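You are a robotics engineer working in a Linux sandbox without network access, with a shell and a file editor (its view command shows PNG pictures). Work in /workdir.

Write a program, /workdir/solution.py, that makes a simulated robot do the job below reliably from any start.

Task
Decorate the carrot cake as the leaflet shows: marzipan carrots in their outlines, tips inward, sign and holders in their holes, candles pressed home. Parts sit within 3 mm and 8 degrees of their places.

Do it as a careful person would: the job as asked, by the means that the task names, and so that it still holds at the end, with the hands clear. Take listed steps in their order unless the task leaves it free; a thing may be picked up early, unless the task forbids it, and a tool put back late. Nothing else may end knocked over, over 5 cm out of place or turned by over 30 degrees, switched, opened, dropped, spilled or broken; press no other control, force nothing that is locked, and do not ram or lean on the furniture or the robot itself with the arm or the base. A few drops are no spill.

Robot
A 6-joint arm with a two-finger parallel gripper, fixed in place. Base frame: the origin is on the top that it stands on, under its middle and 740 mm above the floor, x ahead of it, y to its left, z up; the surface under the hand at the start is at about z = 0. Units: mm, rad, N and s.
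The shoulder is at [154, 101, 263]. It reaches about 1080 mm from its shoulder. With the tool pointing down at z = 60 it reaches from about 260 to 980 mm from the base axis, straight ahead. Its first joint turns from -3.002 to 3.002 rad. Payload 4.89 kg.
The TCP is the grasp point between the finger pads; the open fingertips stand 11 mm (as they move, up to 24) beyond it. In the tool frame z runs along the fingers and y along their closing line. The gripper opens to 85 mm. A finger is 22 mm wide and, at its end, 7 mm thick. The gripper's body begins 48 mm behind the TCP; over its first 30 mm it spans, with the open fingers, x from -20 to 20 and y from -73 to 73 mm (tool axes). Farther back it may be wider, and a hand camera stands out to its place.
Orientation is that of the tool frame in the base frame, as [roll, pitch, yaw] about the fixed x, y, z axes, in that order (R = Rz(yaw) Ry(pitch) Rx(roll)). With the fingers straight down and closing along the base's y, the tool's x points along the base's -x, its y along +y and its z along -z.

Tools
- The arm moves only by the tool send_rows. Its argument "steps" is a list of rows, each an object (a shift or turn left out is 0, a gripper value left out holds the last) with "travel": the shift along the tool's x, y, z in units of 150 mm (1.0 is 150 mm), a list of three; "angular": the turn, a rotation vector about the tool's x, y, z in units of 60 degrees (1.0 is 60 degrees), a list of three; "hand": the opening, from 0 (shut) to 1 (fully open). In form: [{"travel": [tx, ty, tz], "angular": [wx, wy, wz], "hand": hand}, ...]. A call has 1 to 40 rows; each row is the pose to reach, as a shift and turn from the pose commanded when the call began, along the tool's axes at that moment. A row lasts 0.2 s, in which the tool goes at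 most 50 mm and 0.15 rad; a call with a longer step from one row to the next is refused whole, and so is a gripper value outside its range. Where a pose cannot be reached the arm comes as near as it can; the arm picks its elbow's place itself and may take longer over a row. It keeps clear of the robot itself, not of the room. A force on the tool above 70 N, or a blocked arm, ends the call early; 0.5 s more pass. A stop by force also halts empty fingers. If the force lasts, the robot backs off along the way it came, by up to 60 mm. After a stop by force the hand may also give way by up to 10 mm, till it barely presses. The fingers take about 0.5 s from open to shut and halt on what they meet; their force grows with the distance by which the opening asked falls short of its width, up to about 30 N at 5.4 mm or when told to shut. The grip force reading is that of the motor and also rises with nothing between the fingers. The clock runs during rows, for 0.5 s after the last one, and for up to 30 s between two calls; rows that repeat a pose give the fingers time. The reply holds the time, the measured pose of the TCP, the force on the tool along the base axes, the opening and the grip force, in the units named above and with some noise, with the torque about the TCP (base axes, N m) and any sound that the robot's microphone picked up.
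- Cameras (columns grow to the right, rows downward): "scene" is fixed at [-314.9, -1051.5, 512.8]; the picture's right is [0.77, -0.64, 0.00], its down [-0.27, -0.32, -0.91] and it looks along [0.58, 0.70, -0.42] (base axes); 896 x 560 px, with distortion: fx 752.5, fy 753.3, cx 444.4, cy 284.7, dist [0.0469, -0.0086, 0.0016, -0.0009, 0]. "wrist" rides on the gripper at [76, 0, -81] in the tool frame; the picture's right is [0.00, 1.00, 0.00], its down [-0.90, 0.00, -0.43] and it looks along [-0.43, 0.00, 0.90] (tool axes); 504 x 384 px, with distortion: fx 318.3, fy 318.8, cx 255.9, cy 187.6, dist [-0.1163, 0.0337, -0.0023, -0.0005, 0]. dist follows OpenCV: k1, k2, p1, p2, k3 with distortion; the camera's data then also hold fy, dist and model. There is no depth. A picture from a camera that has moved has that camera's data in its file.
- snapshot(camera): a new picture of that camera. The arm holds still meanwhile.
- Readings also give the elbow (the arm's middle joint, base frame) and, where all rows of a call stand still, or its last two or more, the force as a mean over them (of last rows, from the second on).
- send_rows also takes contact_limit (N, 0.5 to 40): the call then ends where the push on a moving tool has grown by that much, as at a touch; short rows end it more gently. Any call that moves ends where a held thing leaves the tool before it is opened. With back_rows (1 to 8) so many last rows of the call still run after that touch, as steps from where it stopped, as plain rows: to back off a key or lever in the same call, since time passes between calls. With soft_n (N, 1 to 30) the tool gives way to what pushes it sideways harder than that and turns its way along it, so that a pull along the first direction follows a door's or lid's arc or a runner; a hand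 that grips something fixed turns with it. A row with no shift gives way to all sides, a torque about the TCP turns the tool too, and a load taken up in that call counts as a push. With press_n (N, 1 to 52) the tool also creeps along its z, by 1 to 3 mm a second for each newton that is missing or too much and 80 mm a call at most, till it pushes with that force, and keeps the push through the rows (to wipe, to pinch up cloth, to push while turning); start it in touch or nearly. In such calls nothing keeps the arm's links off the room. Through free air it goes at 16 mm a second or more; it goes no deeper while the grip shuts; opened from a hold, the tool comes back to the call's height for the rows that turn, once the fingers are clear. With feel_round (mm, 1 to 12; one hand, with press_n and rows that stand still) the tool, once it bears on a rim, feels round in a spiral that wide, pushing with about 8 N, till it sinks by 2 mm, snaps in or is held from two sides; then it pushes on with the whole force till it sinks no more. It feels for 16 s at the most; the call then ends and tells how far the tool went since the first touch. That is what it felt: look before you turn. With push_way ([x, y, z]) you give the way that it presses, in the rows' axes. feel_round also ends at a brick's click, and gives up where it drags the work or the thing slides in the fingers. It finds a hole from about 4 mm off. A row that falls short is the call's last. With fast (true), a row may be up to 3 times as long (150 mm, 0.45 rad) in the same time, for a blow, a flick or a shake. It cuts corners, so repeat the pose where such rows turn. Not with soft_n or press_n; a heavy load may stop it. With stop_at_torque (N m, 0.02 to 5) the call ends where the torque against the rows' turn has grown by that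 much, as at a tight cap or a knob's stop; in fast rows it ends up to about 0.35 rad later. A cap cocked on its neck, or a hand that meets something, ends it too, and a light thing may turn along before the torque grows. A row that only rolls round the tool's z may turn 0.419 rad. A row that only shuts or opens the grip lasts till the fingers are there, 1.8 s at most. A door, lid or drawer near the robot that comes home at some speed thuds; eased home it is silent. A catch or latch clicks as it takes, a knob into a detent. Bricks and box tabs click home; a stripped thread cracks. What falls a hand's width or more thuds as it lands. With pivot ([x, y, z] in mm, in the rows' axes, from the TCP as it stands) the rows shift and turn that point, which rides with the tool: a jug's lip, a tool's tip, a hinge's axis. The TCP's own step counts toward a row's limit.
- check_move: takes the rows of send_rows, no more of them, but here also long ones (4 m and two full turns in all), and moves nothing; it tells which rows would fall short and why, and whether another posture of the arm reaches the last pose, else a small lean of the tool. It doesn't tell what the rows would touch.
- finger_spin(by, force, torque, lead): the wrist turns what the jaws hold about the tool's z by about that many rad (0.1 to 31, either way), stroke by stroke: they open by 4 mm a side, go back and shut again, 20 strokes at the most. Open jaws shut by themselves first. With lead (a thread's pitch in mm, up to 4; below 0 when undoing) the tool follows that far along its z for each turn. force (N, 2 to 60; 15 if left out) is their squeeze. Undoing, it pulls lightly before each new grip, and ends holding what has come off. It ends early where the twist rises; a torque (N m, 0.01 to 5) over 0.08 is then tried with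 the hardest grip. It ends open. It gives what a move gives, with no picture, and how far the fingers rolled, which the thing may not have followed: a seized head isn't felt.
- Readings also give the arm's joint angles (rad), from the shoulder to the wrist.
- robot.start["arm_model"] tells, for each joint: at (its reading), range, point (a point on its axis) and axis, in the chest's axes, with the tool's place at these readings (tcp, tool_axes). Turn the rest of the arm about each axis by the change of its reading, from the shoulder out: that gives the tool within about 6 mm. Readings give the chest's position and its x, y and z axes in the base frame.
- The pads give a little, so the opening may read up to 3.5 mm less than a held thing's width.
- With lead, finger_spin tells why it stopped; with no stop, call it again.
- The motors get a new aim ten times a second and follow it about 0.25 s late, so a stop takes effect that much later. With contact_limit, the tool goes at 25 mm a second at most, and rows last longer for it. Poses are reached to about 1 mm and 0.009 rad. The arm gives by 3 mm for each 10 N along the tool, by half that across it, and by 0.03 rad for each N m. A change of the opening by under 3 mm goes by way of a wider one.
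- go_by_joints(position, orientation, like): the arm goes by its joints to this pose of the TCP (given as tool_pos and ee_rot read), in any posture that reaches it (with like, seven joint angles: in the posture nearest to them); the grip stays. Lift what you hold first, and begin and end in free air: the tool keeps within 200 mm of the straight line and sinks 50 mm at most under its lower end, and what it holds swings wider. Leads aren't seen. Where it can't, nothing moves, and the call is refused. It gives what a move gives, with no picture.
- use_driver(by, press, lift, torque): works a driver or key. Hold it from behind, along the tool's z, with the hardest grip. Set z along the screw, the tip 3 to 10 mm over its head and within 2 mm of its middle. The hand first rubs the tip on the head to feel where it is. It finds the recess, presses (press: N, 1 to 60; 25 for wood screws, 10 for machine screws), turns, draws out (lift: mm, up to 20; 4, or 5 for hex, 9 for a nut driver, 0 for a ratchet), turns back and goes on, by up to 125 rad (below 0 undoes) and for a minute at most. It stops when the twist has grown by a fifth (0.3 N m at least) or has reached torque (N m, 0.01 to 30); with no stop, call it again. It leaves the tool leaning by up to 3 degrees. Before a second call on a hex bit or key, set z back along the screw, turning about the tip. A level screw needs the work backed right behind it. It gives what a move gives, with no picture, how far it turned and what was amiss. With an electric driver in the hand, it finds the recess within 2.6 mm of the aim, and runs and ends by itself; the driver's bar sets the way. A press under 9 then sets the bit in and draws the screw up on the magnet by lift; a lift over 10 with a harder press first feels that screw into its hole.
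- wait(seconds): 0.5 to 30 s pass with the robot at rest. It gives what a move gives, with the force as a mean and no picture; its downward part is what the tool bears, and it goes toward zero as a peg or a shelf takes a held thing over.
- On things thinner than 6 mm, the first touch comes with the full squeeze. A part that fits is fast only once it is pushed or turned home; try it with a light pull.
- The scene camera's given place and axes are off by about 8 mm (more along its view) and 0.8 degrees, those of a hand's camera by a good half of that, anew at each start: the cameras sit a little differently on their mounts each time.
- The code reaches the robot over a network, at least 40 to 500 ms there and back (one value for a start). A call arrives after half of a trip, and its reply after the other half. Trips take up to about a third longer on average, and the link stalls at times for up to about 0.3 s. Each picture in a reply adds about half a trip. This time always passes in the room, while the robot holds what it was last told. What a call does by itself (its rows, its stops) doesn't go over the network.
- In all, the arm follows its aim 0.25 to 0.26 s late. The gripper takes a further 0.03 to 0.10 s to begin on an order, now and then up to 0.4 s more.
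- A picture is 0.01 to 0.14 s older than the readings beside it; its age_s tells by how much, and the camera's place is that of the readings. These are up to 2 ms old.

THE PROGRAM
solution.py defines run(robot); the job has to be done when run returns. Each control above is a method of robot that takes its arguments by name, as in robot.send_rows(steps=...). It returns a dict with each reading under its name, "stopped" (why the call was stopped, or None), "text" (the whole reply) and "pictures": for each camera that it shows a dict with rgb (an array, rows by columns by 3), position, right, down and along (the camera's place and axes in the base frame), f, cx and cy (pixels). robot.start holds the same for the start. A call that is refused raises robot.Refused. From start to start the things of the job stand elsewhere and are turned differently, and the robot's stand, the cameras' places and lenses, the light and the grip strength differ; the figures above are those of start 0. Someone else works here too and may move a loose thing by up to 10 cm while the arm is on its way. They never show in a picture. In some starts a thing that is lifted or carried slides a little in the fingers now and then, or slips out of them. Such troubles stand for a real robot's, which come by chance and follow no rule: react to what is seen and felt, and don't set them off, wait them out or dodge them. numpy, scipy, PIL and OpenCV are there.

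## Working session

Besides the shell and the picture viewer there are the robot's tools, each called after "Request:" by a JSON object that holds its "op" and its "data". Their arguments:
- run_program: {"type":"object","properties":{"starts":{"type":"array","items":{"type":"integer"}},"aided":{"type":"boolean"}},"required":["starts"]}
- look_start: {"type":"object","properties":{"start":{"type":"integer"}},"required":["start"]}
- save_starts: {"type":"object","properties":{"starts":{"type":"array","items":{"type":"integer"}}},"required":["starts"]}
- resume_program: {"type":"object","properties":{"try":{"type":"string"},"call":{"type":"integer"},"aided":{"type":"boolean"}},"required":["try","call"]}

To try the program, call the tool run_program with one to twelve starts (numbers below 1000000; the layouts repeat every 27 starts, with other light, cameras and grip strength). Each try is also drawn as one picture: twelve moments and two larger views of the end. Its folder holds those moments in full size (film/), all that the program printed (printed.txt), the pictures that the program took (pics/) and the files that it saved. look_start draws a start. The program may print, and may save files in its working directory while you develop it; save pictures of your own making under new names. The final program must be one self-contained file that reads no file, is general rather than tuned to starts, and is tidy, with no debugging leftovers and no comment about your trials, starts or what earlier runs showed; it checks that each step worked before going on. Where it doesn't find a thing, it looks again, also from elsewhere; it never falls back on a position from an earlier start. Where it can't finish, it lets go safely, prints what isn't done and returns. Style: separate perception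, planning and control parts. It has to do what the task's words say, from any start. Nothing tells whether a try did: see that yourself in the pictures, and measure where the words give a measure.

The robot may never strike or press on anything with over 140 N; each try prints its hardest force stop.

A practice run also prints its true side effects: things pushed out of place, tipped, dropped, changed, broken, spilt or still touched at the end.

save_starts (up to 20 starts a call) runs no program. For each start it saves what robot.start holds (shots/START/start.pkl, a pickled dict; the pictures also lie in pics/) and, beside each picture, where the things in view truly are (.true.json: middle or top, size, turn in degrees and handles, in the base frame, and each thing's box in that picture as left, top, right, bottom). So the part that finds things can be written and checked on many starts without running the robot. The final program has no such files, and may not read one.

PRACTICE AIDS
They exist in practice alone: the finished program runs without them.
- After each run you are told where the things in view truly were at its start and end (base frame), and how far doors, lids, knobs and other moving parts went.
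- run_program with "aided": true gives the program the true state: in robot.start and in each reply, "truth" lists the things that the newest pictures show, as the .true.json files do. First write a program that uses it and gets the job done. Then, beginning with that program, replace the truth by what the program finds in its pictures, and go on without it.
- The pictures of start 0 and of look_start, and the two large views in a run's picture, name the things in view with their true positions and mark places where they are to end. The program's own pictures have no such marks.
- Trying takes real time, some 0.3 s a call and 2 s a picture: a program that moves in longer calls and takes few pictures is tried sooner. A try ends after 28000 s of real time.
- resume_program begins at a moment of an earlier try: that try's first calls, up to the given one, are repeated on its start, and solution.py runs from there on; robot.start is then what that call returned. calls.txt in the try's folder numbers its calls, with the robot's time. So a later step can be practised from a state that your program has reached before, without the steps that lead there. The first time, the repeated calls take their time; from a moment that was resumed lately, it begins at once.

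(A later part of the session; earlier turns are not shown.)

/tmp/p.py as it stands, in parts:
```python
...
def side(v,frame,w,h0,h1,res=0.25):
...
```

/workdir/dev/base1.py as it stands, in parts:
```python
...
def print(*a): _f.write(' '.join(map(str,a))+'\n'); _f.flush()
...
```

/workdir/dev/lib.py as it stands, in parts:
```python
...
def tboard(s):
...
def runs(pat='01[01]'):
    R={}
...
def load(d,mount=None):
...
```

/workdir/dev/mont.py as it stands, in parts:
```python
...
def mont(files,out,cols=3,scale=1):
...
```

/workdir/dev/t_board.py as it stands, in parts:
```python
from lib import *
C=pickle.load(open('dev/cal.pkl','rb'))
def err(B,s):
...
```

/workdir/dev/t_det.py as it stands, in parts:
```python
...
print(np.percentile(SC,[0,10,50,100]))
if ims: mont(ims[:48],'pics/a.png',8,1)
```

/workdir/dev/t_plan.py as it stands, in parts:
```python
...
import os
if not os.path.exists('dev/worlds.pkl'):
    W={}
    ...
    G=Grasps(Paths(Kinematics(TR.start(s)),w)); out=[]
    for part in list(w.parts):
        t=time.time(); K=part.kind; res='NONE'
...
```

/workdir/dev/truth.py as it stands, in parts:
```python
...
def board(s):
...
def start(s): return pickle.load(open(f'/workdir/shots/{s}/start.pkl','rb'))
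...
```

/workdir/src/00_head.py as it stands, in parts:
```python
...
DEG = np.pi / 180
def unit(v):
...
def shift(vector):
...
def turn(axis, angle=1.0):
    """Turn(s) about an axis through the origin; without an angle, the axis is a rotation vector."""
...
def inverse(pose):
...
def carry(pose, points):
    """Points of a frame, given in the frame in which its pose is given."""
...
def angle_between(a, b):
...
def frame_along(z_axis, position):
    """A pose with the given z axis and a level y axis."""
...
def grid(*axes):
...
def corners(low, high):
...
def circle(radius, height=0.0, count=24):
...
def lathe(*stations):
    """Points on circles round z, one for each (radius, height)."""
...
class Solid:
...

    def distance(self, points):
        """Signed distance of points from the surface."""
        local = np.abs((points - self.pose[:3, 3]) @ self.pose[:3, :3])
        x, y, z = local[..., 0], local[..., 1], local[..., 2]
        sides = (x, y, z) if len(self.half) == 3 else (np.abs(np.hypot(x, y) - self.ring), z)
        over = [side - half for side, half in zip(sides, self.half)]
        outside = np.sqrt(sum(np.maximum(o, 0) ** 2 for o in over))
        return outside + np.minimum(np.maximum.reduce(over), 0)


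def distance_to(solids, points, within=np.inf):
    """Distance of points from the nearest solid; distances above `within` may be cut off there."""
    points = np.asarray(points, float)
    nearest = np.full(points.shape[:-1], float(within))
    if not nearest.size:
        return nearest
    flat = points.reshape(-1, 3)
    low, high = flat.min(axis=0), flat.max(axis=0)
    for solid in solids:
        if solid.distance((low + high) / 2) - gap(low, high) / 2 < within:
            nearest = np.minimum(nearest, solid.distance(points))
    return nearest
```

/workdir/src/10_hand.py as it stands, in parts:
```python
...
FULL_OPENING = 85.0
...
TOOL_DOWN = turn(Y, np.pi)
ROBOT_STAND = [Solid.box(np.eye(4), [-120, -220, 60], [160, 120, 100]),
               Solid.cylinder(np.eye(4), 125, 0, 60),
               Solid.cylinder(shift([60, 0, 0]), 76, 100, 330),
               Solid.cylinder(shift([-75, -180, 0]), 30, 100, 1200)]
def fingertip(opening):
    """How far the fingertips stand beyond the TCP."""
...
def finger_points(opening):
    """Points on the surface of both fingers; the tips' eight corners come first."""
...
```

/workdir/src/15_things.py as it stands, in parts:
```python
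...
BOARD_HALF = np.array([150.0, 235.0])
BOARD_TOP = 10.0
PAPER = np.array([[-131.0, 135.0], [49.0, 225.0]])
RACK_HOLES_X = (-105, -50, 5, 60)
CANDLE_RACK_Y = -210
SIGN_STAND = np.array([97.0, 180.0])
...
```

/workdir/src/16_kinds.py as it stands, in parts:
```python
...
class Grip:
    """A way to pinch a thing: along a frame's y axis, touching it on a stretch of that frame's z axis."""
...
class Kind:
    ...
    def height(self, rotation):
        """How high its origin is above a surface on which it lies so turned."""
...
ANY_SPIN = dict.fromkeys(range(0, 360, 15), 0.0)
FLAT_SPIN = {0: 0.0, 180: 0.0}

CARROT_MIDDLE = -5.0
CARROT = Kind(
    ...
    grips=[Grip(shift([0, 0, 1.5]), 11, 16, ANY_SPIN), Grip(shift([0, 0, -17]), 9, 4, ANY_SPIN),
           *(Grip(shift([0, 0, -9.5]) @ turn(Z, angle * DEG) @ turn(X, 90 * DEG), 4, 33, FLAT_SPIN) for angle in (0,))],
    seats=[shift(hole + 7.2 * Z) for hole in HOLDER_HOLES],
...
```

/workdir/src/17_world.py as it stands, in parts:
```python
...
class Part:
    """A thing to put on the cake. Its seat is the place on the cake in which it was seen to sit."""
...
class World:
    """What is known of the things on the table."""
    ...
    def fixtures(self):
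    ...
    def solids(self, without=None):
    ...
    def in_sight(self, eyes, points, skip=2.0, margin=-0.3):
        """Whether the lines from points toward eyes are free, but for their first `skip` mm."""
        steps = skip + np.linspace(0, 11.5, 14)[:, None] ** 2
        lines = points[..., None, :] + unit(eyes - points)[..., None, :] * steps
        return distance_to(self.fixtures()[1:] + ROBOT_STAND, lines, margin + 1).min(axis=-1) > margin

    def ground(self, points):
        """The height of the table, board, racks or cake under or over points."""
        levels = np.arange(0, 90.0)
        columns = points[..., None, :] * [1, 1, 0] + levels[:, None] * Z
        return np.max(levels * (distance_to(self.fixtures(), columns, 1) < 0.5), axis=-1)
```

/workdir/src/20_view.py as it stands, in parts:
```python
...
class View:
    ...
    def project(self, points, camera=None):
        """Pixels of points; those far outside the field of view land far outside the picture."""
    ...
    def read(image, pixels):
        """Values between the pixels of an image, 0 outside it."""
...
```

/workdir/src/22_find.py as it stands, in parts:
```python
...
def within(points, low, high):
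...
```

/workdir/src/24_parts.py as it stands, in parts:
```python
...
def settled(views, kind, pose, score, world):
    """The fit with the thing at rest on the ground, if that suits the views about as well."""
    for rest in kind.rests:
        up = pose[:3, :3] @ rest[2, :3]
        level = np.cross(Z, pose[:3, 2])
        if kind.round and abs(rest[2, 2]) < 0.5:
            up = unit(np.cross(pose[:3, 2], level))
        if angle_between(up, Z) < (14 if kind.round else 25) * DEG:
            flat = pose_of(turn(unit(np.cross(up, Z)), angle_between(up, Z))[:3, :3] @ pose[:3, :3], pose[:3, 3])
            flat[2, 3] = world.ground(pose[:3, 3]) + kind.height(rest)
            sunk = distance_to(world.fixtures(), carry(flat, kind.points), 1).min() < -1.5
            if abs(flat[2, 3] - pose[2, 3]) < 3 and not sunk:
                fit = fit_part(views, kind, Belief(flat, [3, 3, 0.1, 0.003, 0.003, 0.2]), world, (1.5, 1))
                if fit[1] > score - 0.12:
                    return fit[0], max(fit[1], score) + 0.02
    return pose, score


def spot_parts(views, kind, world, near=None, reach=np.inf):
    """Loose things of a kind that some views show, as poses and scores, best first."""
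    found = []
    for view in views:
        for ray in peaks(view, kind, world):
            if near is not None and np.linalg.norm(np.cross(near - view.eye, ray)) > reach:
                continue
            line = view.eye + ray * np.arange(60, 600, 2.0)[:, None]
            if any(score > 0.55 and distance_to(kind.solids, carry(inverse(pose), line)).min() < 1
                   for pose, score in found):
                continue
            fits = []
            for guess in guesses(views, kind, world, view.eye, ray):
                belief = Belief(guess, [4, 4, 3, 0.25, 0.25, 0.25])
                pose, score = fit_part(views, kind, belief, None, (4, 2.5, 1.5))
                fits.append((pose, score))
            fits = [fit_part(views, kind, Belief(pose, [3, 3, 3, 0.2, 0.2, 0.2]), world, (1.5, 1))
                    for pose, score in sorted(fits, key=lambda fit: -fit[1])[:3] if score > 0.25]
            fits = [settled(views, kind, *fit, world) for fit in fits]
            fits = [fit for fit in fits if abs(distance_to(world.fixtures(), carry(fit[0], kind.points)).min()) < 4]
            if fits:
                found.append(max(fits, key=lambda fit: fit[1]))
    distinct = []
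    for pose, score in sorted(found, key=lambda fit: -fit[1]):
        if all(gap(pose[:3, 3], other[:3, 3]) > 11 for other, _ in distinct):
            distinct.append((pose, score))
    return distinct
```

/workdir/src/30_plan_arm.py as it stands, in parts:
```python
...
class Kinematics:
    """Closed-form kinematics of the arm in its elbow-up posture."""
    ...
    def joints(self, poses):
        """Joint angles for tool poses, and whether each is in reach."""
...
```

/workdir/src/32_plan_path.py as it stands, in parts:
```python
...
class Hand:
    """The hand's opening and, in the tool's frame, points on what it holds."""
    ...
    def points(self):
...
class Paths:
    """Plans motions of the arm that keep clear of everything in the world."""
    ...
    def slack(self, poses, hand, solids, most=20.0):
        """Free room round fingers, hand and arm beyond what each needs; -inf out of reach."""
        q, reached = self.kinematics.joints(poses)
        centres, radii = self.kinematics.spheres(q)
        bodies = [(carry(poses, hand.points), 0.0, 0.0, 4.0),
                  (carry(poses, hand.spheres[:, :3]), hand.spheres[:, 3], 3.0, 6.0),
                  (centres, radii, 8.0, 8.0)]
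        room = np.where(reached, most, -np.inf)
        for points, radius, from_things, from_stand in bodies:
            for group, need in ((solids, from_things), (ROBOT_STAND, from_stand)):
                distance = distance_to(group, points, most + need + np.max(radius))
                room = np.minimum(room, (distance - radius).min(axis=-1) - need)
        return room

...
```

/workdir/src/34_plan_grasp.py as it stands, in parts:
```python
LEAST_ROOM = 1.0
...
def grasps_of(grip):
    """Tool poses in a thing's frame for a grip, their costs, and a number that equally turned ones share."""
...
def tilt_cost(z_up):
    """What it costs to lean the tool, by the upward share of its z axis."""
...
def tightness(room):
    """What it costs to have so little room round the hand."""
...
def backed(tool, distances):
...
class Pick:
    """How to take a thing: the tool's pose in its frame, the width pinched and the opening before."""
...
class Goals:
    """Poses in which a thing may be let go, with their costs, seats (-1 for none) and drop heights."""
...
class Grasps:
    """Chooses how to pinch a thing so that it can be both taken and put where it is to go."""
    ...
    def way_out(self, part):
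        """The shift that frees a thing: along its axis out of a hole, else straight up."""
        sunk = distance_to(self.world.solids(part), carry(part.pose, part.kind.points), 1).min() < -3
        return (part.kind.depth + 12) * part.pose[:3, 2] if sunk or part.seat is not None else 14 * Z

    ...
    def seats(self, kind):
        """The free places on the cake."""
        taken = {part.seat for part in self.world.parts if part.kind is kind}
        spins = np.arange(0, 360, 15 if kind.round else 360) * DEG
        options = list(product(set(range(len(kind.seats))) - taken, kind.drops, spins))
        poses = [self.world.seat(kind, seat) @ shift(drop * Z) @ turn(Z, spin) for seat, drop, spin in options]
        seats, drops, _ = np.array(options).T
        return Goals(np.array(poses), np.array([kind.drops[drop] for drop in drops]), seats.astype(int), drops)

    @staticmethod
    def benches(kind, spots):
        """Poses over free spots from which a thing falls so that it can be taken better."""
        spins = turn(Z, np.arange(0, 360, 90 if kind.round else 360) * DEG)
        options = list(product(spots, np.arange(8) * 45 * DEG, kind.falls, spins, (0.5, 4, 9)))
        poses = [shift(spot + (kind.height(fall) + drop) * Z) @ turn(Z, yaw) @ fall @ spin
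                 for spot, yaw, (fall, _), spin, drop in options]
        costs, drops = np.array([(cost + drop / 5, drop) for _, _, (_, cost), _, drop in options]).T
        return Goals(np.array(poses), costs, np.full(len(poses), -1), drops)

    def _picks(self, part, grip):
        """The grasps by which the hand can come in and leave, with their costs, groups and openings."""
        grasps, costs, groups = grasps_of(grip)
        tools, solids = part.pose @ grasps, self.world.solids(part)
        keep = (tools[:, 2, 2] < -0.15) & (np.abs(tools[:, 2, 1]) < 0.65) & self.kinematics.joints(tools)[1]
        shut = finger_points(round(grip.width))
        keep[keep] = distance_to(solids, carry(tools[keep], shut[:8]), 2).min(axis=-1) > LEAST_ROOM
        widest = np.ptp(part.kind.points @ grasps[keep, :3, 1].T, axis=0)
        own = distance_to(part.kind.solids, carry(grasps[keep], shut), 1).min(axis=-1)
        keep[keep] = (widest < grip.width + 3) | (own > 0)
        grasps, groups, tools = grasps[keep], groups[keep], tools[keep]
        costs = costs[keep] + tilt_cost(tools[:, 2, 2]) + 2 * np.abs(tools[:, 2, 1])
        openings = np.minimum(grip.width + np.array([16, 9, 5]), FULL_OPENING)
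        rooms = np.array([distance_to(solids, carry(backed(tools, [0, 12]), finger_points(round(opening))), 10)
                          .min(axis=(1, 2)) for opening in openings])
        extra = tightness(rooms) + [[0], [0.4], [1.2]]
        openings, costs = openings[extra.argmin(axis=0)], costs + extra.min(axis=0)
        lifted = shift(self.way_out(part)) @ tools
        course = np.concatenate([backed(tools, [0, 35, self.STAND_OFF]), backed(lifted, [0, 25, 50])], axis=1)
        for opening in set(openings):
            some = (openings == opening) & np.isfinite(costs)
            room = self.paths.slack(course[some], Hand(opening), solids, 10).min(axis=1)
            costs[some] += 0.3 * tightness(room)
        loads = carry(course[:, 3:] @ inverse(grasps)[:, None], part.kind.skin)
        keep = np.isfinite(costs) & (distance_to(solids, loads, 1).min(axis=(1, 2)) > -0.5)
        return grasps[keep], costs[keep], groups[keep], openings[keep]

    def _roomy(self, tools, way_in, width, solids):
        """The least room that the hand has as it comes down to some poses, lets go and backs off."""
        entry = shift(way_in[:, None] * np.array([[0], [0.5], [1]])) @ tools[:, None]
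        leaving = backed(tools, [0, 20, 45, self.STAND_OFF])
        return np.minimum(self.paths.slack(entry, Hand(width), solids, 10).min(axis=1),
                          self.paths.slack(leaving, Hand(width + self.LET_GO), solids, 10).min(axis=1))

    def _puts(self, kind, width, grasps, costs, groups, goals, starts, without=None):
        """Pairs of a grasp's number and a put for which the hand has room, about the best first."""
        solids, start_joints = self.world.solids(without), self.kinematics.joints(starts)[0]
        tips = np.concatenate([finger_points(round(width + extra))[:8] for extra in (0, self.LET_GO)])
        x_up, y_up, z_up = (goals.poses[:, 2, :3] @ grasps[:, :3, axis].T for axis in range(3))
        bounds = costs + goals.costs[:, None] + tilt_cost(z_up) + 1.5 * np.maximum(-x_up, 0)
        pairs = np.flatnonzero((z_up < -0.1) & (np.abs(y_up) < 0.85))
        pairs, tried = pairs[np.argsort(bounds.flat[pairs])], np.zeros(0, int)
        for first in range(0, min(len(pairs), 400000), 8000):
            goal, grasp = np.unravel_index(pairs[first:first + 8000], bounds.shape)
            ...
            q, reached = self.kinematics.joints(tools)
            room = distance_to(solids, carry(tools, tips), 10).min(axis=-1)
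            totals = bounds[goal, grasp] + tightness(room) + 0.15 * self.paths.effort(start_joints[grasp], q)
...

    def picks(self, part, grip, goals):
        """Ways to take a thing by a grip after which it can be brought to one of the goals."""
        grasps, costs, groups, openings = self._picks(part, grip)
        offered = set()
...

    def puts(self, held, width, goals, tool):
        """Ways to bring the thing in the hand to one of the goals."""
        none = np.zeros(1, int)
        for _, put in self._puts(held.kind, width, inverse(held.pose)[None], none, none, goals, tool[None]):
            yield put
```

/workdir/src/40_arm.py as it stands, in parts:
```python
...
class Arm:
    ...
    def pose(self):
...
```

```bash
cd /workdir && pkill -f t_plan; python3 - <<'E'
p='/workdir/src/00_head.py'; s=open(p).read()
a=s.index('    def distance(self, points):')
s=s[:a]+'''    def distance(self, points):
        """Signed distance of points from the surface."""
        local = self.pose[:3, :3].T @ points.reshape(-1, 3).T - (self.pose[:3, 3] @ self.pose[:3, :3])[:, None]
        if len(self.half) == 2:
            local = np.stack([np.sqrt(local[0] ** 2 + local[1] ** 2) - self.ring, local[2]])
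        over = np.abs(local) - self.half[:, None]
        outside = np.sqrt(np.sum(np.maximum(over, 0) ** 2, axis=0))
        return (outside + np.minimum(over.max(axis=0), 0)).reshape(points.shape[:-1])


def clearance(solids, clouds, most, radii=0.0):
    """How far each cloud of points (or of spheres) keeps from all solids, cut off at `most`."""
    flat = clouds.reshape(-1, *clouds.shape[-2:])
    middles = (flat[:, 0] + flat[:, -1] + flat[:, flat.shape[1] // 2]) / 3
    reach = np.max(np.linalg.norm(flat - middles[:, None], axis=-1) + radii, axis=-1)
    least = np.full(len(flat), float(most))
    for solid in solids:
        near = solid.distance(middles) - reach < least
        if near.any():
            least[near] = np.minimum(least[near], (solid.distance(flat[near]) - radii).min(axis=-1))
    return least.reshape(clouds.shape[:-2])
'''
open(p,'w').write(s)
def sub(p,*pairs):
    s=open(p).read()
    for a,b in pairs:
        assert a in s,(p,a); s=s.replace(a,b)
    open(p,'w').write(s)
sub('src/17_world.py',("distance_to(self.fixtures()[1:] + ROBOT_STAND, lines, margin + 1).min(axis=-1) > margin","clearance(self.fixtures()[1:] + ROBOT_STAND, lines, margin + 1) > margin"),
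 ('''        columns = points[..., None, :] * [1, 1, 0] + levels[:, None] * Z
        return np.max(levels * (distance_to(self.fixtures(), columns, 1) < 0.5), axis=-1)''','''        columns = points[..., None, :] * [1, 1, 0] + levels[:, None] * Z
        inside = [solid.distance(columns) < 0.5 for solid in self.fixtures()]
        return np.max(levels * np.any(inside, axis=0), axis=-1)'''))
sub('src/24_parts.py',("distance_to(world.fixtures(), carry(flat, kind.points), 1).min()","clearance(world.fixtures(), carry(flat, kind.points), 1)"),
 ("distance_to(kind.solids, carry(inverse(pose), line)).min() < 1","clearance(kind.solids, carry(inverse(pose), line), 2) < 1"),
 ("abs(distance_to(world.fixtures(), carry(fit[0], kind.points)).min()) < 4","abs(clearance(world.fixtures(), carry(fit[0], kind.points), 9)) < 4"))
sub('src/32_plan_path.py',('''                distance = distance_to(group, points, most + need + np.max(radius))
                room = np.minimum(room, (distance - radius).min(axis=-1) - need)''','''                room = np.minimum(room, clearance(group, points, most + need, radius) - need)'''))
p='src/34_plan_grasp.py'
sub(p,("distance_to(self.world.solids(part), carry(part.pose, part.kind.points), 1).min() < -3","clearance(self.world.solids(part), carry(part.pose, part.kind.points), 1) < -3"),
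 ("distance_to(solids, carry(tools, tips), 10).min(axis=-1)","clearance(solids, carry(tools, tips), 10)"))
s=open(p).read()
a=s.index('    def _picks('); b=s.index('    def _roomy(')
s=s[:a]+'''    def _candidates(self, part, grip, solids):
        """The grasps that point downward and leave room for the fingertips, cheapest first, in lots."""
        grasps, costs, groups = grasps_of(grip)
        tools, tips = part.pose @ grasps, finger_points(round(grip.width))[:8]
        costs = costs + tilt_cost(tools[:, 2, 2]) + 2 * np.abs(tools[:, 2, 1])
        keep = (tools[:, 2, 2] < -0.15) & (np.abs(tools[:, 2, 1]) < 0.65) & self.kinematics.joints(tools)[1]
        keep[keep] = clearance(solids, carry(tools[keep], tips), 2) > LEAST_ROOM
        order = np.flatnonzero(keep)[np.argsort(costs[keep])]
        for first in range(0, len(order), 900):
            lot = order[first:first + 900]
            yield grasps[lot], costs[lot], groups[lot]

    def _taking(self, part, width, grasps, solids):
        """What it costs to come in, pinch and leave by each grasp, and the opening to come with."""
        tools = part.pose @ grasps
        widest = np.ptp(part.kind.points @ grasps[:, :3, 1].T, axis=0)
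        own = clearance(part.kind.solids, carry(grasps, finger_points(round(width))), 1)
        openings = np.minimum(width + np.array([16, 9, 5]), FULL_OPENING)
        rooms = [clearance(solids, carry(backed(tools, [0, 12]), finger_points(round(opening))), 10).min(axis=1)
                 for opening in openings]
        costs = np.where((widest < width + 3) | (own > 0), tightness(np.array(rooms)) + [[0], [0.4], [1.2]], np.inf)
        openings, costs = openings[costs.argmin(axis=0)], costs.min(axis=0)
        lifted = shift(self.way_out(part)) @ tools
        course = np.concatenate([backed(tools, [0, 35, self.STAND_OFF]), backed(lifted, [0, 25, 50])], axis=1)
        for opening in set(openings):
            some = (openings == opening) & np.isfinite(costs)
            costs[some] += 0.3 * tightness(self.paths.slack(course[some], Hand(opening), solids, 10).min(axis=1))
        loads = carry(course[:, 3:] @ inverse(grasps)[:, None], part.kind.skin)
        return np.where(clearance(solids, loads, 1).min(axis=1) > -0.5, costs, np.inf), openings

'''+s[b:]
a=s.index('        grasps, costs, groups, openings = self._picks'); b=s.index('    def puts(')
s=s[:a]+'''        solids, offered = self.world.solids(part), set()
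        for grasps, costs, groups in self._candidates(part, grip, solids):
            extra, openings = self._taking(part, grip.width, grasps, solids)
            grasps, costs, groups, openings = (values[np.isfinite(extra)]
                                               for values in (grasps, costs + extra, groups, openings))
            for index, _ in self._puts(part.kind, grip.width, grasps, costs, groups, goals, part.pose @ grasps, solids):
                if groups[index] not in offered:
                    offered.add(groups[index])
                    yield Pick(grasps[index], grip.width, openings[index])

'''+s[b:]
s=s.replace("goals, starts, without=None):","goals, starts, solids):").replace("solids, start_joints = self.world.solids(without), self.kinematics.joints(starts)[0]","start_joints = self.kinematics.joints(starts)[0]")
s=s.replace('''        none = np.zeros(1, int)
        for _, put in self._puts(held.kind, width, inverse(held.pose)[None], none, none, goals, tool[None]):''','''        none, grasp = np.zeros(1, int), inverse(held.pose)[None]
        for _, put in self._puts(held.kind, width, grasp, none, none, goals, tool[None], self.world.solids()):''')
open(p,'w').write(s)
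E
cat > dev/ed.py <<'E'
def sub(p,*pairs):
    s=open(p).read()
    for a,b in pairs:
        assert s.count(a)>=1,(p,a); s=s.replace(a,b)
    open(p,'w').write(s)
def between(p,a,b,new):
    s=open(p).read(); i=s.index(a); j=s.index(b,i) if b else len(s); open(p,'w').write(s[:i]+new+s[j:])
E
./py - <<'E'
from ed import *
between('dev/t_plan.py','    for part in list(w.parts):',None,'''    todo=list(w.parts)
    while todo:
        part=todo.pop(0); t=time.time(); K=part.kind; res='NONE'
        for gname,goals in (('seat',lambda:G.seats(K)),('bench',lambda:G.benches(K,[carry(w.board,[-200,-60,0]),carry(w.board,[-200,80,0])]))):
            goals=goals()
            for gi,grip in enumerate(K.grips):
                pk=next(G.picks(part,grip,goals),None)
                if pk: break
            if pk: break
        w.parts.remove(part)
        if pk:
            T=part.pose@pk.grasp; put=next(G.puts(Part(K,inverse(pk.grasp)),pk.width,goals,T),None)
            T2=put.pose@pk.grasp; c=carry(inverse(pk.grasp),grip.frame[:3,3]); f=lambda T:'%d%s'%(np.degrees(angle_between(T[:3,2],-Z)),'^' if T[2,0]>0.1 else 'v' if T[2,0]<-0.1 else '')
            res=f"{gname}{gi} {f(T)}>{f(T2)} ({c[0]:.0f},{fingertip(pk.width)-c[2]:.0f}) o{pk.opening-pk.width:.0f} d{put.drop:.0f}"
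        if pk and put.seat<0 and not hasattr(part,'again'):
            P=frame_along(put.pose[:3,2]*[1,1,0],[*put.pose[:2,3],8]) if K.round else shift([*put.pose[:2,3],6.5])@turn(Z,np.arctan2(put.pose[1,0],put.pose[0,0]))
            n=Part(K,P); n.again=1; w.parts.append(n); todo.insert(0,n); res+=' to%d'%np.degrees(angle_between(put.pose[:3,2],Z))
        else:
            seat=put.seat if pk and put.seat>=0 else G.seats(K).seats[0]
            w.parts.append(Part(K,w.seat(K,seat),seat))
        dt=time.time()-t
        if not (res.startswith('seat0') and K is not HOLDER and dt<4 and pk.opening-pk.width>10 and put.drop==0): out.append(f"{K.name[:3]}{np.degrees(angle_between(part.pose[:3,2],Z)):.0f}: {res}"+f" {dt:.0f}s"*(dt>4))
    print(s,' | '.join(out),flush=True)
''')
E
timeout 500 ./py dev/t_plan.py 0 1 2 3 5 6 8 9 > /tmp/p1.txt 2>&1 & timeout 500 ./py dev/t_plan.py 10 11 12 13 14 18 19 20 > /tmp/p2.txt 2>&1; wait; cat /tmp/p1.txt /tmp/p2.txt
```

```text
0 hol90: seat0 30v>60^ (3,1) o16 d6 | hol180: bench0 45v>29^ (7,1) o16 d4 to105 6s | hol90: bench0 14^>14^ (-4,4) o16 d0 | hol90: seat0 15^>75v (-0,4) o16 d6 | hol90: bench0 0>14^ (-4,4) o16 d0 to105 | hol90: seat0 30v>59^ (3,2) o16 d6
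1 hol90: seat0 15v>75^ (0,4) o16 d6 | hol180: bench0 15v>59^ (-4,-1) o16 d0 to105 6s | hol90: bench0 14^>14^ (-4,4) o16 d0 | hol180: bench0 14v>59^ (-0,1) o16 d4 to105 6s | hol90: bench0 14^>14^ (-4,4) o16 d0 | hol90: bench0 15>14 (-4,1) o16 d0 to89 | hol90: bench0 0>0 (0,6) o16 d0
2 hol0: seat0 0>0 (-0,9) o16 d3 | hol180: bench0 14v>59^ (-4,-1) o16 d0 to105 | hol90: bench0 14^>14^ (-4,4) o16 d0 | hol90: bench0 0>0 (0,4) o9 d0 to89 | hol90: seat0 14^>75v (-0,4) o16 d6 | hol95: bench0 4>0 (0,6) o16 d0 to89 | hol90: bench0 0>0 (0,6) o16 d0
3 hol109: seat0 49v>60^ (3,2) o16 d6 | hol90: seat0 15v>75^ (0,4) o16 d6 | hol90: bench0 0>0 (4,6) o16 d0 to89 | hol90: seat0 30v>59^ (3,2) o16 d6 | hol90: bench1 30>33^ (-4,1) o5 d0 to105 | hol90: bench0 0>0 (0,6) o16 d0
5 car38: seat0 23>30^ (-3,1) o9 d0 | hol90: seat0 15v>74^ (0,4) o16 d6 | hol90: bench2 0>0 (-7,4) o16 d0 to89 | hol90: seat0 60^>30v (-7,6) o16 d6 | hol90: seat0 30^>59v (-3,2) o16 d6 | hol90: NONE
6 car31: NONE | hol90: seat0 15v>74^ (0,4) o16 d6 | hol93: bench0 2>0 (0,6) o16 d0 to89 | hol90: seat0 30v>59^ (3,2) o16 d6 | hol180: bench0 15v>59^ (-4,-1) o16 d0 to105 5s | hol90: bench0 0>0 (0,6) o16 d0 | hol93: bench0 2>0 (0,6) o16 d0 to89 | hol90: seat0 30v>60^ (3,2) o16 d6
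8 car107: NONE | car164: NONE | hol102: seat0 26^>74v (-0,4) o16 d6 | hol96: seat0 35v>60^ (-3,6) o16 d3 | hol179: bench1 15v>59^ (-3,9) o16 d0 to105 9s | hol90: NONE | hol90: seat0 15v>74^ (-4,2) o16 d3
9 car162: bench0 27v>64^ (7,1) o16 d0 to70 | car0: NONE | hol90: NONE | hol180: bench0 14v>60^ (-0,1) o16 d4 to105 8s | hol90: bench0 14>14 (-4,1) o16 d0 | hol100: bench0 17^>14 (0,1) o5 d0 to89 | hol90: NONE | hol90: bench1 0>14^ (7,4) o16 d9 to75 | hol90: bench1 14^>14^ (4,2) o16 d0
10 car0: seat0 14>8 (0,1) o5 d2 | hol0: seat0 0>6 (-0,9) o16 d3 | hol90: seat0 15v>78^ (0,4) o16 d6 | hol90: seat0 30v>57^ (3,2) o16 d6 | hol90: seat0 30v>59^ (3,2) o16 d6
11 car0: seat0 0>0 (-7,4) o9 d0 | car0: seat0 15^>14^ (0,2) o16 d2 | hol90: seat0 30v>59^ (3,2) o16 d6 | hol94: bench1 3>0 (4,4) o16 d0 to89 | hol90: seat0 14v>74^ (0,4) o16 d6 | hol90: seat0 15v>75^ (0,4) o16 d6 | hol0: seat0 0>0 (0,9) o16 d3
12 hol0: seat0 14^>10^ (0,9) o16 d3 | hol90: seat0 14v>71^ (0,4) o16 d6 | hol90: seat0 30v>54^ (3,2) o16 d6 | hol90: seat0 15v>79^ (0,4) o16 d6
13 hol180: bench0 44v>29^ (7,1) o16 d4 to105 | hol90: seat0 14v>74^ (0,4) o16 d6 | hol90: bench0 0>0 (0,6) o16 d0 to89 | hol90: seat0 29^>60v (-3,2) o16 d6 | hol180: bench0 14v>59^ (-4,-1) o16 d0 to105 5s | hol90: bench0 0>0 (0,6) o16 d0 | hol90: seat0 29v>60^ (3,2) o16 d6
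14 car0: NONE | hol90: NONE | hol90: seat0 15v>75^ (0,4) o16 d6 | hol90: bench0 0>0 (0,6) o16 d0 to89 | hol90: seat0 30v>60^ (3,2) o16 d6 | hol90: bench0 15>14 (0,3) o16 d4 to89 | hol90: bench0 0>0 (0,6) o16 d0
18 car63: NONE | car28: NONE | hol91: seat0 16v>74^ (-3,4) o16 d3 | hol90: bench1 0>0 (4,4) o16 d0 to89 | hol90: bench0 0>0 (0,6) o16 d0 | hol90: bench0 15^>14^ (-0,2) o9 d0 to89 | hol90: seat0 29^>60v (-3,2) o16 d6 | hol90: bench0 0>0 (0,6) o16 d0 to89 | hol90: bench0 0>0 (0,6) o16 d0
19 car0: NONE | car0: NONE | hol90: seat0 14v>75^ (0,4) o16 d6 | hol90: seat0 15v>74^ (0,4) o16 d6 | hol180: bench0 14v>59^ (-4,-1) o16 d0 to105 5s | hol90: bench0 30^>30^ (-4,2) o16 d0 | hol90: bench0 15>14 (0,1) o16 d0 to89 | hol90: seat0 30v>59^ (3,2) o16 d6
20 car167: NONE | car146: NONE | hol100: NONE | hol0: seat0 0>0 (0,9) o16 d3 | hol90: seat0 14v>75^ (0,4) o16 d6 | hol180: bench0 14v>59^ (-4,-1) o16 d0 to105 6s | hol90: bench0 14^>14^ (-4,4) o16 d0
```

```bash
cd /workdir && cat > dev/t_map.py <<'E'
from lib import *
W=pickle.load(open('dev/worlds.pkl','rb')); C=pickle.load(open('dev/cal.pkl','rb')); KK={k.name:k for k in LEAFLET_ORDER}
ims=[]
for s in map(int,sys.argv[1:]):
    S=load(runs()[s],C[s][0]); B=tboard(s)
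    xs,ys=np.meshgrid(np.arange(220,-400,-1.25),np.arange(420,-440,-1.25),indexing='ij'); P=carry(B,np.stack([xs,ys,0*xs+8],-1))
    im=np.zeros(xs.shape+(3,),np.float32); best=np.zeros(xs.shape)
    for x in S[:5]:
        v=x['view']; px=v.project(P); wgt=v.read(cv2.erode(v.clear,np.ones((5,5))),px)*(unit(v.eye-P)[...,2])
        m=wgt>best; im[m]=v.read(v.rgb,px)[m]; best=np.maximum(best,wgt)
    im=im.astype(np.uint8); f=lambda p:np.stack([(420-p[...,1])/1.25,(220-p[...,0])/1.25],-1).round().astype(np.int32)
    cv2.polylines(im,[f(carry(inverse(B),corners([-120,-220,0],[160,120,0])[[0,4,6,2]]))],True,(255,0,0),1)
    cv2.circle(im,tuple(map(int,f(carry(inverse(B),[-75,-180,0])))),24,(255,0,0),1)
    for i,(n,p) in enumerate(W[s]):
        q=f(carry(inverse(B),p[:3,3])); cv2.putText(im,n[0]+str(i),(int(q[0])+10,int(q[1])-8),0,0.5,(255,255,0),1)
    cv2.putText(im,str(s),(5,20),0,0.7,(255,255,255),2); ims.append(im)
mont(ims,'pics/a.png',3,0.85)
E
./py dev/t_map.py 5 6 8 9 14 18 19 20 1
```

```text
(no output)
```

View /workdir/pics/a.png

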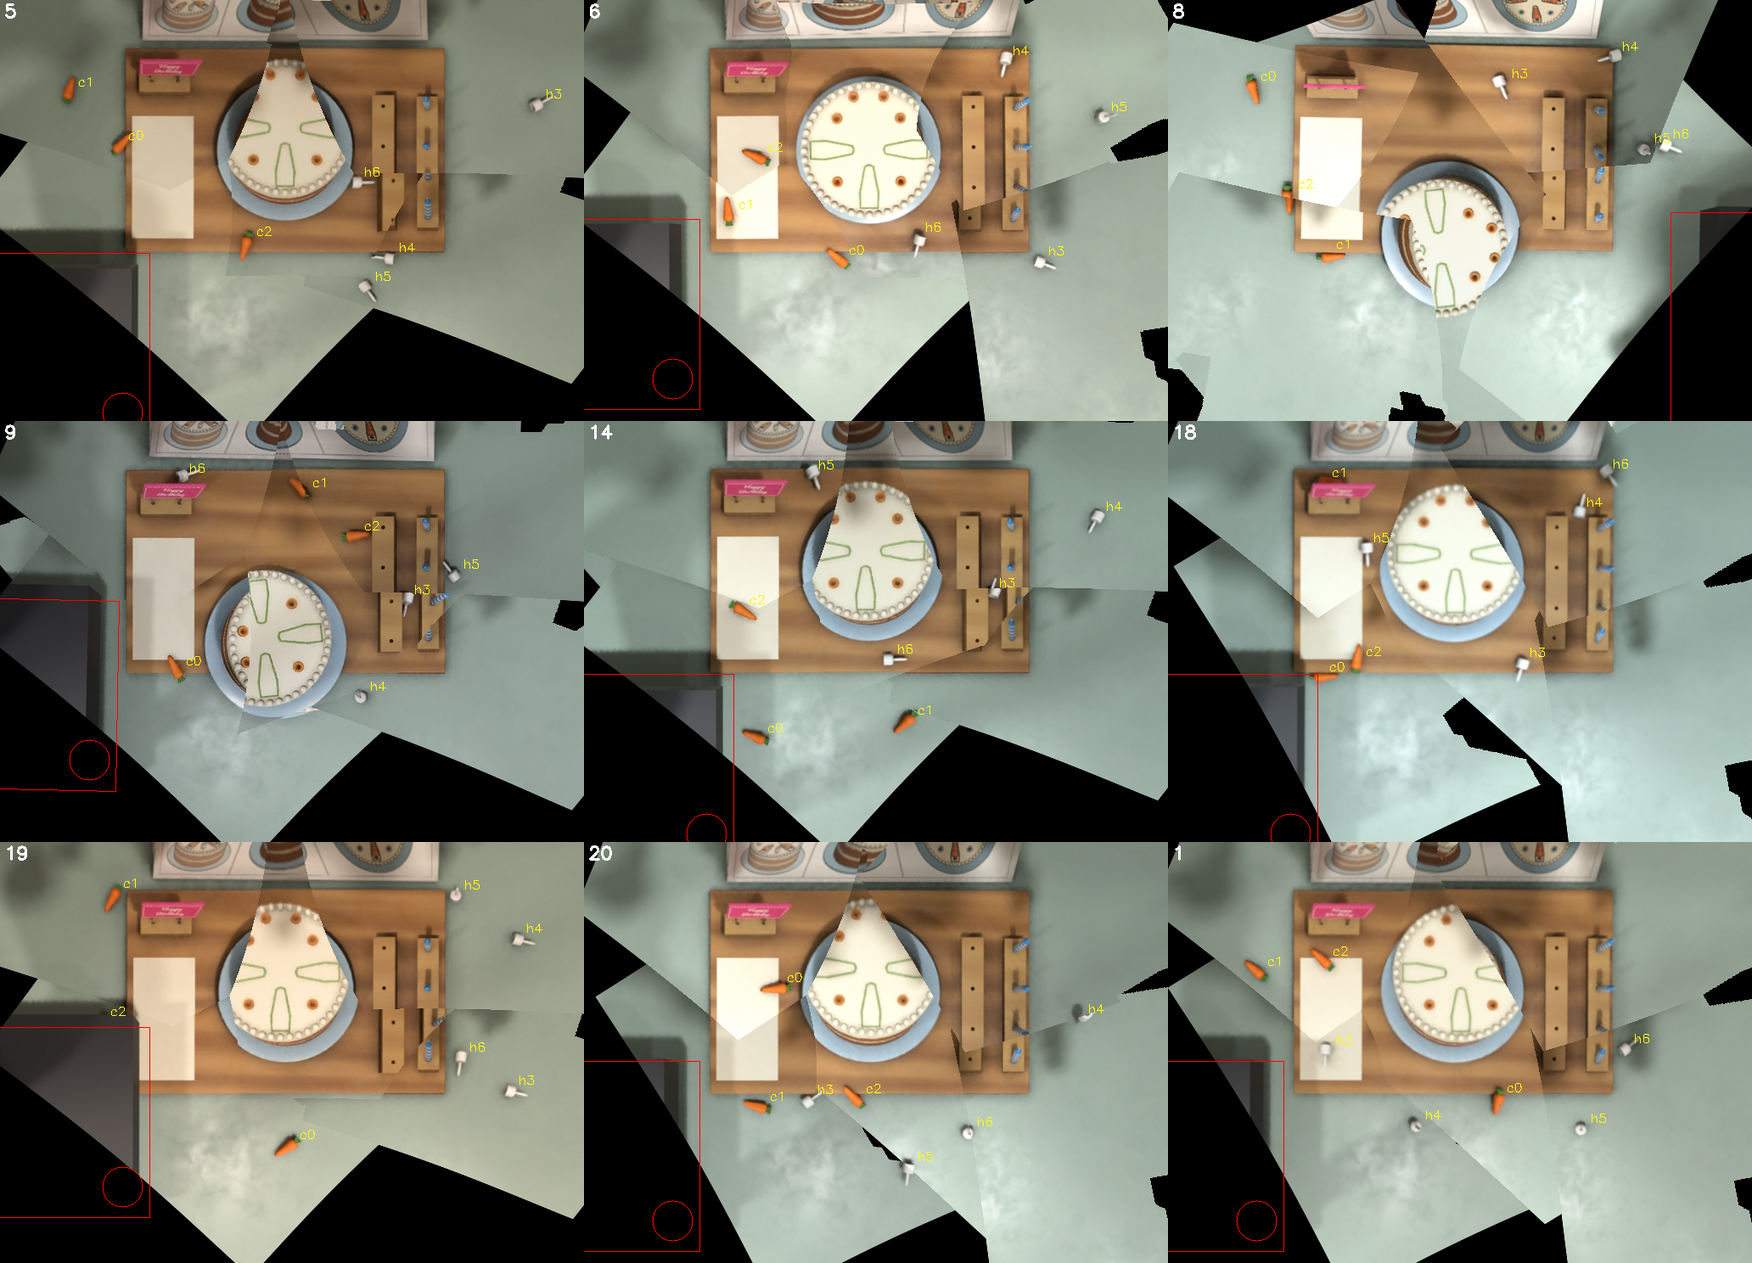

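```bash
cd /workdir && ./py - <<'E'
from ed import *
p='src/34_plan_grasp.py'
between(p,'    @staticmethod\n    def benches','    def _candidates','''    def _open_ground(self, solids, near):
        """Frames on bare, level ground that the hand can reach from most sides, the best ones near a point."""
        flat = grid(np.arange(-240, 111, 35), np.arange(-380, 381, 40))
        on_board = within(flat, 40 - BOARD_HALF, BOARD_HALF - 40)
        spots = self.world.board @ shift(np.c_[flat, BOARD_TOP * on_board])
        spots = spots[~within(flat, PAPER[0] - 35, PAPER[1] + 35)]
        spots = spots[clearance(solids, carry(spots, lathe((0, 6), (20, 6), (40, 6))), 6) > 5]
        frames = (spots[:, None] @ turn(Z, np.arange(8) * 45 * DEG)).reshape(-1, 4, 4)
        leans = turn(Y, np.array([-35, 0, 35]) * DEG)[:, None] @ TOOL_DOWN @ turn(Z, np.array([0, np.pi]))
        tools = frames[:, None] @ shift(16 * Z) @ leans.reshape(-1, 4, 4) @ shift(-fingertip(32) * Z)
        reached = np.sum(self.paths.slack(tools, Hand(32), solids, 10) > 4, axis=1)
        return frames[np.argsort(np.linalg.norm(frames[:, :3, 3] - near, axis=1) - 400 * reached)[:32]]

    def benches(self, kind, near, without=None):
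        """Poses over open ground from which a thing falls so that it can be taken better."""
        spins = turn(Z, np.arange(0, 360, 180 if kind.round else 360) * DEG)
        options = list(product(kind.falls, spins, (0.5, 4, 9)))
        poses = np.array([shift((kind.height(fall) + drop) * Z) @ fall @ spin for (fall, _), spin, drop in options])
        frames = self._open_ground(self.world.solids(without), near)
        costs, drops = np.tile(np.array([(cost + drop / 5, drop) for (_, cost), _, drop in options]).T, len(frames))
        return Goals((frames[:, None] @ poses).reshape(-1, 4, 4), costs, np.full(len(costs), -1), drops)

''')
sub('src/16_kinds.py',('''           *(Grip(shift([0, 0, -9.5]) @ turn(Z, angle * DEG) @ turn(X, 90 * DEG), 4, 33, FLAT_SPIN) for angle in (0,))],''',
'''           Grip(shift([0, 0, -9.5]) @ turn(Y, 90 * DEG) @ turn(Z, 90 * DEG) @ turn(Y, 0), 4, 33, FLAT_SPIN)],'''))
sub('dev/t_plan.py',("G.benches(K,[carry(w.board,[-200,-60,0]),carry(w.board,[-200,80,0])])","G.benches(K,part.position,part)"),("[*put.pose[:2,3],8]","[*put.pose[:2,3],8+w.ground(put.pose[:3,3])]"),("[*put.pose[:2,3],6.5]","[*put.pose[:2,3],6.5+w.ground(put.pose[:3,3])]"))
sub('src/16_kinds.py',("Grip(shift([0, 0, -9.5]) @ turn(Y, 90 * DEG) @ turn(Z, 90 * DEG) @ turn(Y, 0), 4, 33, FLAT_SPIN)","Grip(shift([0, 0, -9.5]) @ turn(Y, 90 * DEG) @ turn(Z, 90 * DEG), 3, 33, SKEW_SPIN)"),
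("FLAT_SPIN = {0: 0.0, 180: 0.0}\n","FLAT_SPIN = {0: 0.0, 180: 0.0}\nSKEW_SPIN = {spin + half: abs(spin) / 15 for spin in (-24, -16, -8, 0, 8, 16, 24) for half in (0, 180)}\n"))
E
timeout 550 ./py dev/t_plan.py 0 1 2 3 5 6 8 9 > /tmp/p1.txt 2>&1 & timeout 550 ./py dev/t_plan.py 10 11 12 13 14 18 19 20 > /tmp/p2.txt 2>&1; wait; cat /tmp/p1.txt /tmp/p2.txt | sed -E 's/hol9[0-9]: seat0 [^|]*d[0-9]/H/g'
```

```text
0 H | hol180: bench0 29v>44^ (7,2) o16 d9 to105 8s | H | H | hol90: bench0 0>0 (-4,6) o16 d0 to89 | H
1 H | hol180: bench0 15v>60^ (-4,-1) o16 d0 to105 8s | H | hol180: bench0 14v>59^ (-0,1) o16 d4 to105 9s | H | hol90: bench0 15>14 (-4,1) o16 d0 to89 | hol90: bench0 0>0 (0,6) o16 d0
2 hol0: seat0 0>0 (-0,9) o16 d3 | hol180: bench0 14v>59^ (-4,-1) o16 d0 to105 5s | H | hol90: bench0 0>0 (0,4) o9 d0 to89 | H | hol95: bench0 4>0 (0,6) o16 d0 to89 | H
3 hol109: seat0 49v>60^ (3,2) o16 d6 | H | hol90: bench0 0>0 (4,6) o16 d0 to89 | H | hol90: bench1 30>33^ (-4,1) o5 d0 to105 | H
5 car38: seat0 23>30^ (-3,1) o9 d0 | H | hol90: bench2 0>0 (7,6) o16 d0 to89 | H | H | hol90: NONE
6 car31: NONE | H | hol93: bench0 2>0 (0,6) o16 d0 to89 4s | H | hol180: bench0 45v>29^ (7,1) o16 d4 to105 8s | H | hol93: bench0 2>0 (0,6) o16 d0 to89 | H
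8 car107: NONE | car164: NONE | hol102: seat0 26^>74v (-0,4) o16 d6 | H | hol179: bench0 16v>60^ (-3,1) o16 d4 to105 9s | H | H
9 car162: bench0 27v>65^ (7,1) o16 d0 to70 | hol90: bench2 0>0 (7,1) o9 d0 to89 | H | hol180: bench0 44v>39^ (7,1) o16 d9 to105 11s | hol90: bench0 14^>14^ (-4,4) o16 d0 | hol100: bench0 17^>14 (0,1) o5 d0 to89 | H | hol90: bench1 0>0 (7,4) o16 d0 to89 | hol90: bench0 0>0 (0,6) o16 d0
10 car0: seat0 14>8 (0,1) o5 d2 | hol0: seat0 0>6 (-0,9) o16 d3 | H | H | H
11 car0: seat0 0>0 (-7,4) o9 d0 | car0: seat0 15^>14^ (0,2) o16 d2 | H | hol94: bench1 3>0 (4,4) o16 d0 to89 | H | H | hol0: seat0 0>0 (0,9) o16 d3
12 hol0: seat0 14^>10^ (0,9) o16 d3 | H | H | H
13 hol180: bench0 14v>60^ (-7,-1) o16 d0 to105 5s | H | H | hol180: bench0 15v>59^ (-4,-1) o16 d0 to105 8s | H | H
14 car0: NONE | hol90: bench2 0>0 (-0,6) o16 d0 to89 | H | H | hol90: bench0 0>0 (0,6) o16 d0 to89 | H | hol90: bench0 15>15 (0,2) o16 d4 to89 | H
18 car63: NONE | car28: NONE | H | hol90: bench1 0>0 (4,4) o16 d0 to89 | H | H | hol90: bench0 0>0 (0,6) o16 d0 to89 4s | H
19 car0: NONE | car0: NONE | H | H | hol180: bench1 14v>60^ (-3,9) o16 d4 to105 8s | H | hol90: bench0 15>14 (0,1) o16 d0 to89 | H
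20 car167: NONE | car146: NONE | hol100: bench2 16^>14^ (-7,1) o16 d0 to89 | hol90: bench0 0>0 (0,6) o16 d0 | hol0: seat0 0>0 (0,9) o16 d3 | H | hol180: bench0 14v>60^ (-4,-1) o16 d0 to105 9s | H
```

```bash
cd /workdir && cat > dev/t_seat.py <<'E'
from lib import *
C=pickle.load(open('dev/cal.pkl','rb'))
for s in map(int,sys.argv[1:]):
  w=World(tboard(s),C[s][1]); G=Grasps(Paths(Kinematics(TR.start(s)),w))
  print('start',s,'board',w.board[:2,3])
  for seat in range(4):
    w.parts=[Part(SIGN,w.board@shift([*SIGN_STAND,68]))]+[Part(CANDLE,w.board@shift([x,CANDLE_RACK_Y,41])) for x in RACK_HOLES_X]
    w.parts+=[Part(CARROT,w.seat(CARROT,i),i) for i in range(3)]+[Part(HOLDER,w.seat(HOLDER,i),i) for i in range(4) if i!=seat]
    line=f'{seat}: '
    for tilt in (45,60,75):
      for flip in (0,1):
        T=shift(w.seat(HOLDER,seat)[:3,3]+7*Z)@turn(Z,np.arange(24)*15*DEG)@turn(Y,tilt*DEG)@TOOL_DOWN@turn(Z,flip*np.pi)@shift([0,0,-fingertip(16)+2])
        q,ok=G.kinematics.joints(T); room=G._roomy(T,np.tile(45*Z,(24,1)),16,w.solids())
        line+=f"{tilt}{'^' if T[0,2,0]>0 else 'v'} "+''.join('#' if r>1 else '.' if o else ' ' for r,o in zip(room,ok))+'|'
    print(line)
E
./py dev/t_seat.py 1 9 20; ./py -c "
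from lib import *
K=Kinematics(TR.start(1)); print(np.degrees(K.low),np.degrees(K.high),K.upper,K.fore,K.wrist,K.tool,K.wrist_side)"
```

```text
start 1 board [ 262. -470.]
0: 45^ .#####. ....#########...|45v ..####......######  ....|60^ .    .. ..   .#.#####...|60v .    .....   .....   ...|75^ .    .        ..........|75v .    .        ..      ..|
1: 45^ ....### #######....#####|45v ....###########...  ###.|60^ .   .## ..   ##...####..|60v .   ..#...   ##...   #..|75^      .        ..........|75v      ..       ..      ..|
2: 45^ ###### #......####....##|45v ########......####  ..##|60^ .   ## ...  ..#####...#.|60v .   ......  ..###   ..#.|75^      .       .###.......|75v      .       .#.      ..|
3: 45^ ###... .........########|45v ###.............##  ####|60^ .   ..  .   ....#####.#.|60v .   ... .   ....#   ....|75^              ...........|75v              ...      ..|
start 9 board [ 209.33 -464.14]
0: 45^ ###..    .........######|45v ###..    .......  ######|60^    .      .......####..#|60v    .      .....    .....|75^            ............ |75v            ...      ... |
1: 45^ .####.   .......#####...|45v .####.   .......#  ##...|60^     .      ......####...|60v     .      .....    #...|75^            .............|75v            ....      ...|
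2: 45^ #....# ............#####|45v #....##..........  #####|60^    ... ..  .......#####.|60v    ......  .....    ###.|75^     .       .........#. |75v     .       ...      .. |
3: 45^ ##### ..........###....#|45v #####...........   ....#|60^    .. ..   ....####.... |60v    .....   ....#   .... |75^    .        ...##...... |75v    .        ..      ... |
start 20 board [ 262. -470.]
0: 45^ .#####. ....#########...|45v ..####......######  ....|60^ .    .. ..   .#.#####...|60v .    .....   .....   ...|75^ .    .        ..........|75v .    .        ..      ..|
1: 45^ ....### #######....#####|45v ....###########...  ###.|60^ .   .## ..   ##...####..|60v .   ..#...   ##...   #..|75^      .        ..........|75v      ..       ..      ..|
2: 45^ ###### #......####....##|45v ########......####  ..##|60^ .   ## ...  ..#####...#.|60v .   ......  ..###   ..#.|75^      .       .###.......|75v      .       .#.      ..|
3: 45^ ###... .........########|45v ###.............##  ####|60^ .   ..  .   ....#####.#.|60v .   ... .   ....#   ....|75^              ...........|75v              ...      ..|
[-166.56  -91.56    5.44  -62.56   35.   -171.56] [166.56 108.56 160.56 269.56 142.   171.56] 424.97982638624086 391.92704678294393 99.93554 242.05555 134.02036
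```

```bash
cd /workdir && cat > dev/t_dbg.py <<'E'
from lib import *
C=pickle.load(open('dev/cal.pkl','rb')); s=1
w=World(tboard(s),C[s][1]); G=Grasps(Paths(Kinematics(TR.start(s)),w))
for seat in range(4):
    w.parts=[Part(SIGN,w.board@shift([*SIGN_STAND,68]))]+[Part(CANDLE,w.board@shift([x,CANDLE_RACK_Y,41])) for x in RACK_HOLES_X]
    w.parts+=[Part(CARROT,w.seat(CARROT,i),i) for i in range(3)]+[Part(HOLDER,w.seat(HOLDER,i),i) for i in range(4) if i!=seat]
    F=G._open_ground(w.solids(),carry(w.board,[-80,-260,0])); out=[]
    for f in F[:8]:
        part=Part(HOLDER,f@shift(8*Z)@turn(Y,90*DEG)); w.parts.append(part); t=time.time()
        pk=next(G.picks(part,HOLDER.grips[0],G.seats(HOLDER)),None); w.parts.remove(part)
        if pk:
            T=part.pose@pk.grasp; c=carry(inverse(pk.grasp),[0,0,1.5]); out.append('%d%s(%.0f,%.0f)'%(np.degrees(angle_between(T[:3,2],-Z)),'^' if T[2,0]>0 else 'v',c[0],fingertip(16)-c[2]))
        else: out.append('NONE')
        out[-1]+=' %.1fs'%(time.time()-t)
    print(seat,out)
print(carry(inverse(w.board),F[:8,:3,3]))
E
./py dev/t_dbg.py
```

```text
0 ['30v(3,2) 0.4s', '30v(3,2) 0.3s', '30v(3,2) 0.3s', '30v(3,2) 0.4s', '30v(3,2) 0.4s', '30v(3,2) 0.4s', '30v(3,2) 0.4s', '30v(3,2) 0.3s']
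1 ['30v(3,2) 0.4s', '30v(3,2) 0.4s', '30v(3,2) 0.5s', '30v(3,2) 0.4s', '30v(3,2) 0.4s', '30v(3,2) 0.4s', '30v(3,2) 0.4s', '30v(3,2) 0.4s']
2 ['14v(0,4) 0.4s', '14v(0,4) 0.4s', '14v(0,4) 0.4s', '14v(0,4) 0.4s', '14v(0,4) 0.4s', '14v(0,4) 0.4s', '14v(0,4) 0.4s', '14v(0,4) 0.4s']
3 ['30v(3,2) 0.5s', '30v(3,2) 0.4s', '30v(3,2) 0.4s', '30v(3,2) 0.5s', '30v(3,2) 0.5s', '30v(3,2) 0.5s', '30v(3,2) 0.4s', '30v(3,2) 0.4s']
[[ -65. -300.    0.]
 [ -65. -300.    0.]
 [-100. -300.    0.]
 [-100. -300.    0.]
 [ -30. -300.    0.]
 [ -30. -300.    0.]
 [-135. -300.    0.]
 [-135. -300.    0.]]
```

```bash
cd /workdir && cat > dev/t_dbg.py <<'E'
sys=__import__('sys'); sys.argv=['x','1']
exec(open('dev/t_plan.py').read().replace("        w.parts.remove(part)\n","""        if hasattr(part,'again') and gname=='bench':
            print('pose',carry(inverse(w.board),part.position),part.pose[:3,2],'free',set(G.seats(K).seats),[(p.kind.name,p.seat) for p in w.parts])
            so=w.solids(part)
            for g,c,gr in G._candidates(part,K.grips[0],so):
                ex,op=G._taking(part,16,g,so); T=part.pose@g; tl=np.degrees(angle_between(T[:,:3,2],-Z))*np.sign(T[:,2,0]); side=np.sign(T[:,:3,2]@part.pose[:3,2])
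                print(len(g),sorted(set(zip(side[np.isfinite(ex)&(abs(T[:,2,1])<.1)].tolist(),tl[np.isfinite(ex)&(abs(T[:,2,1])<.1)].round().tolist()))))
        w.parts.remove(part)
"""))
E
./py dev/t_dbg.py
```

```text
pose [-205. -260.    8.] [-0.71  0.71  0.  ] free {np.int64(1)} [('sign', None), ('candle', None), ('candle', None), ('candle', None), ('candle', None), ('carrot', np.int64(0)), ('carrot', np.int64(1)), ('carrot', np.int64(2)), ('holder', np.int64(2)), ('holder', np.int64(3)), ('holder', np.int64(0)), ('holder', None)]
172 [(-1.0, -30.0), (-1.0, -15.0), (-1.0, -0.0), (-1.0, 15.0), (-1.0, 30.0), (1.0, -30.0), (1.0, -15.0), (1.0, -0.0), (1.0, 15.0), (1.0, 30.0)]
1 hol90: seat0 15v>75^ (0,4) o16 d6 | hol180: bench0 15v>60^ (-4,-1) o16 d0 to105 5s | hol90: seat0 30v>60^ (3,2) o16 d6 | hol180: bench0 14v>59^ (-0,1) o16 d4 to105 6s | hol90: seat0 30v>60^ (3,2) o16 d6 | hol90: bench0 15>14 (-4,1) o16 d0 to89 | hol90: bench0 0>0 (0,6) o16 d0
```

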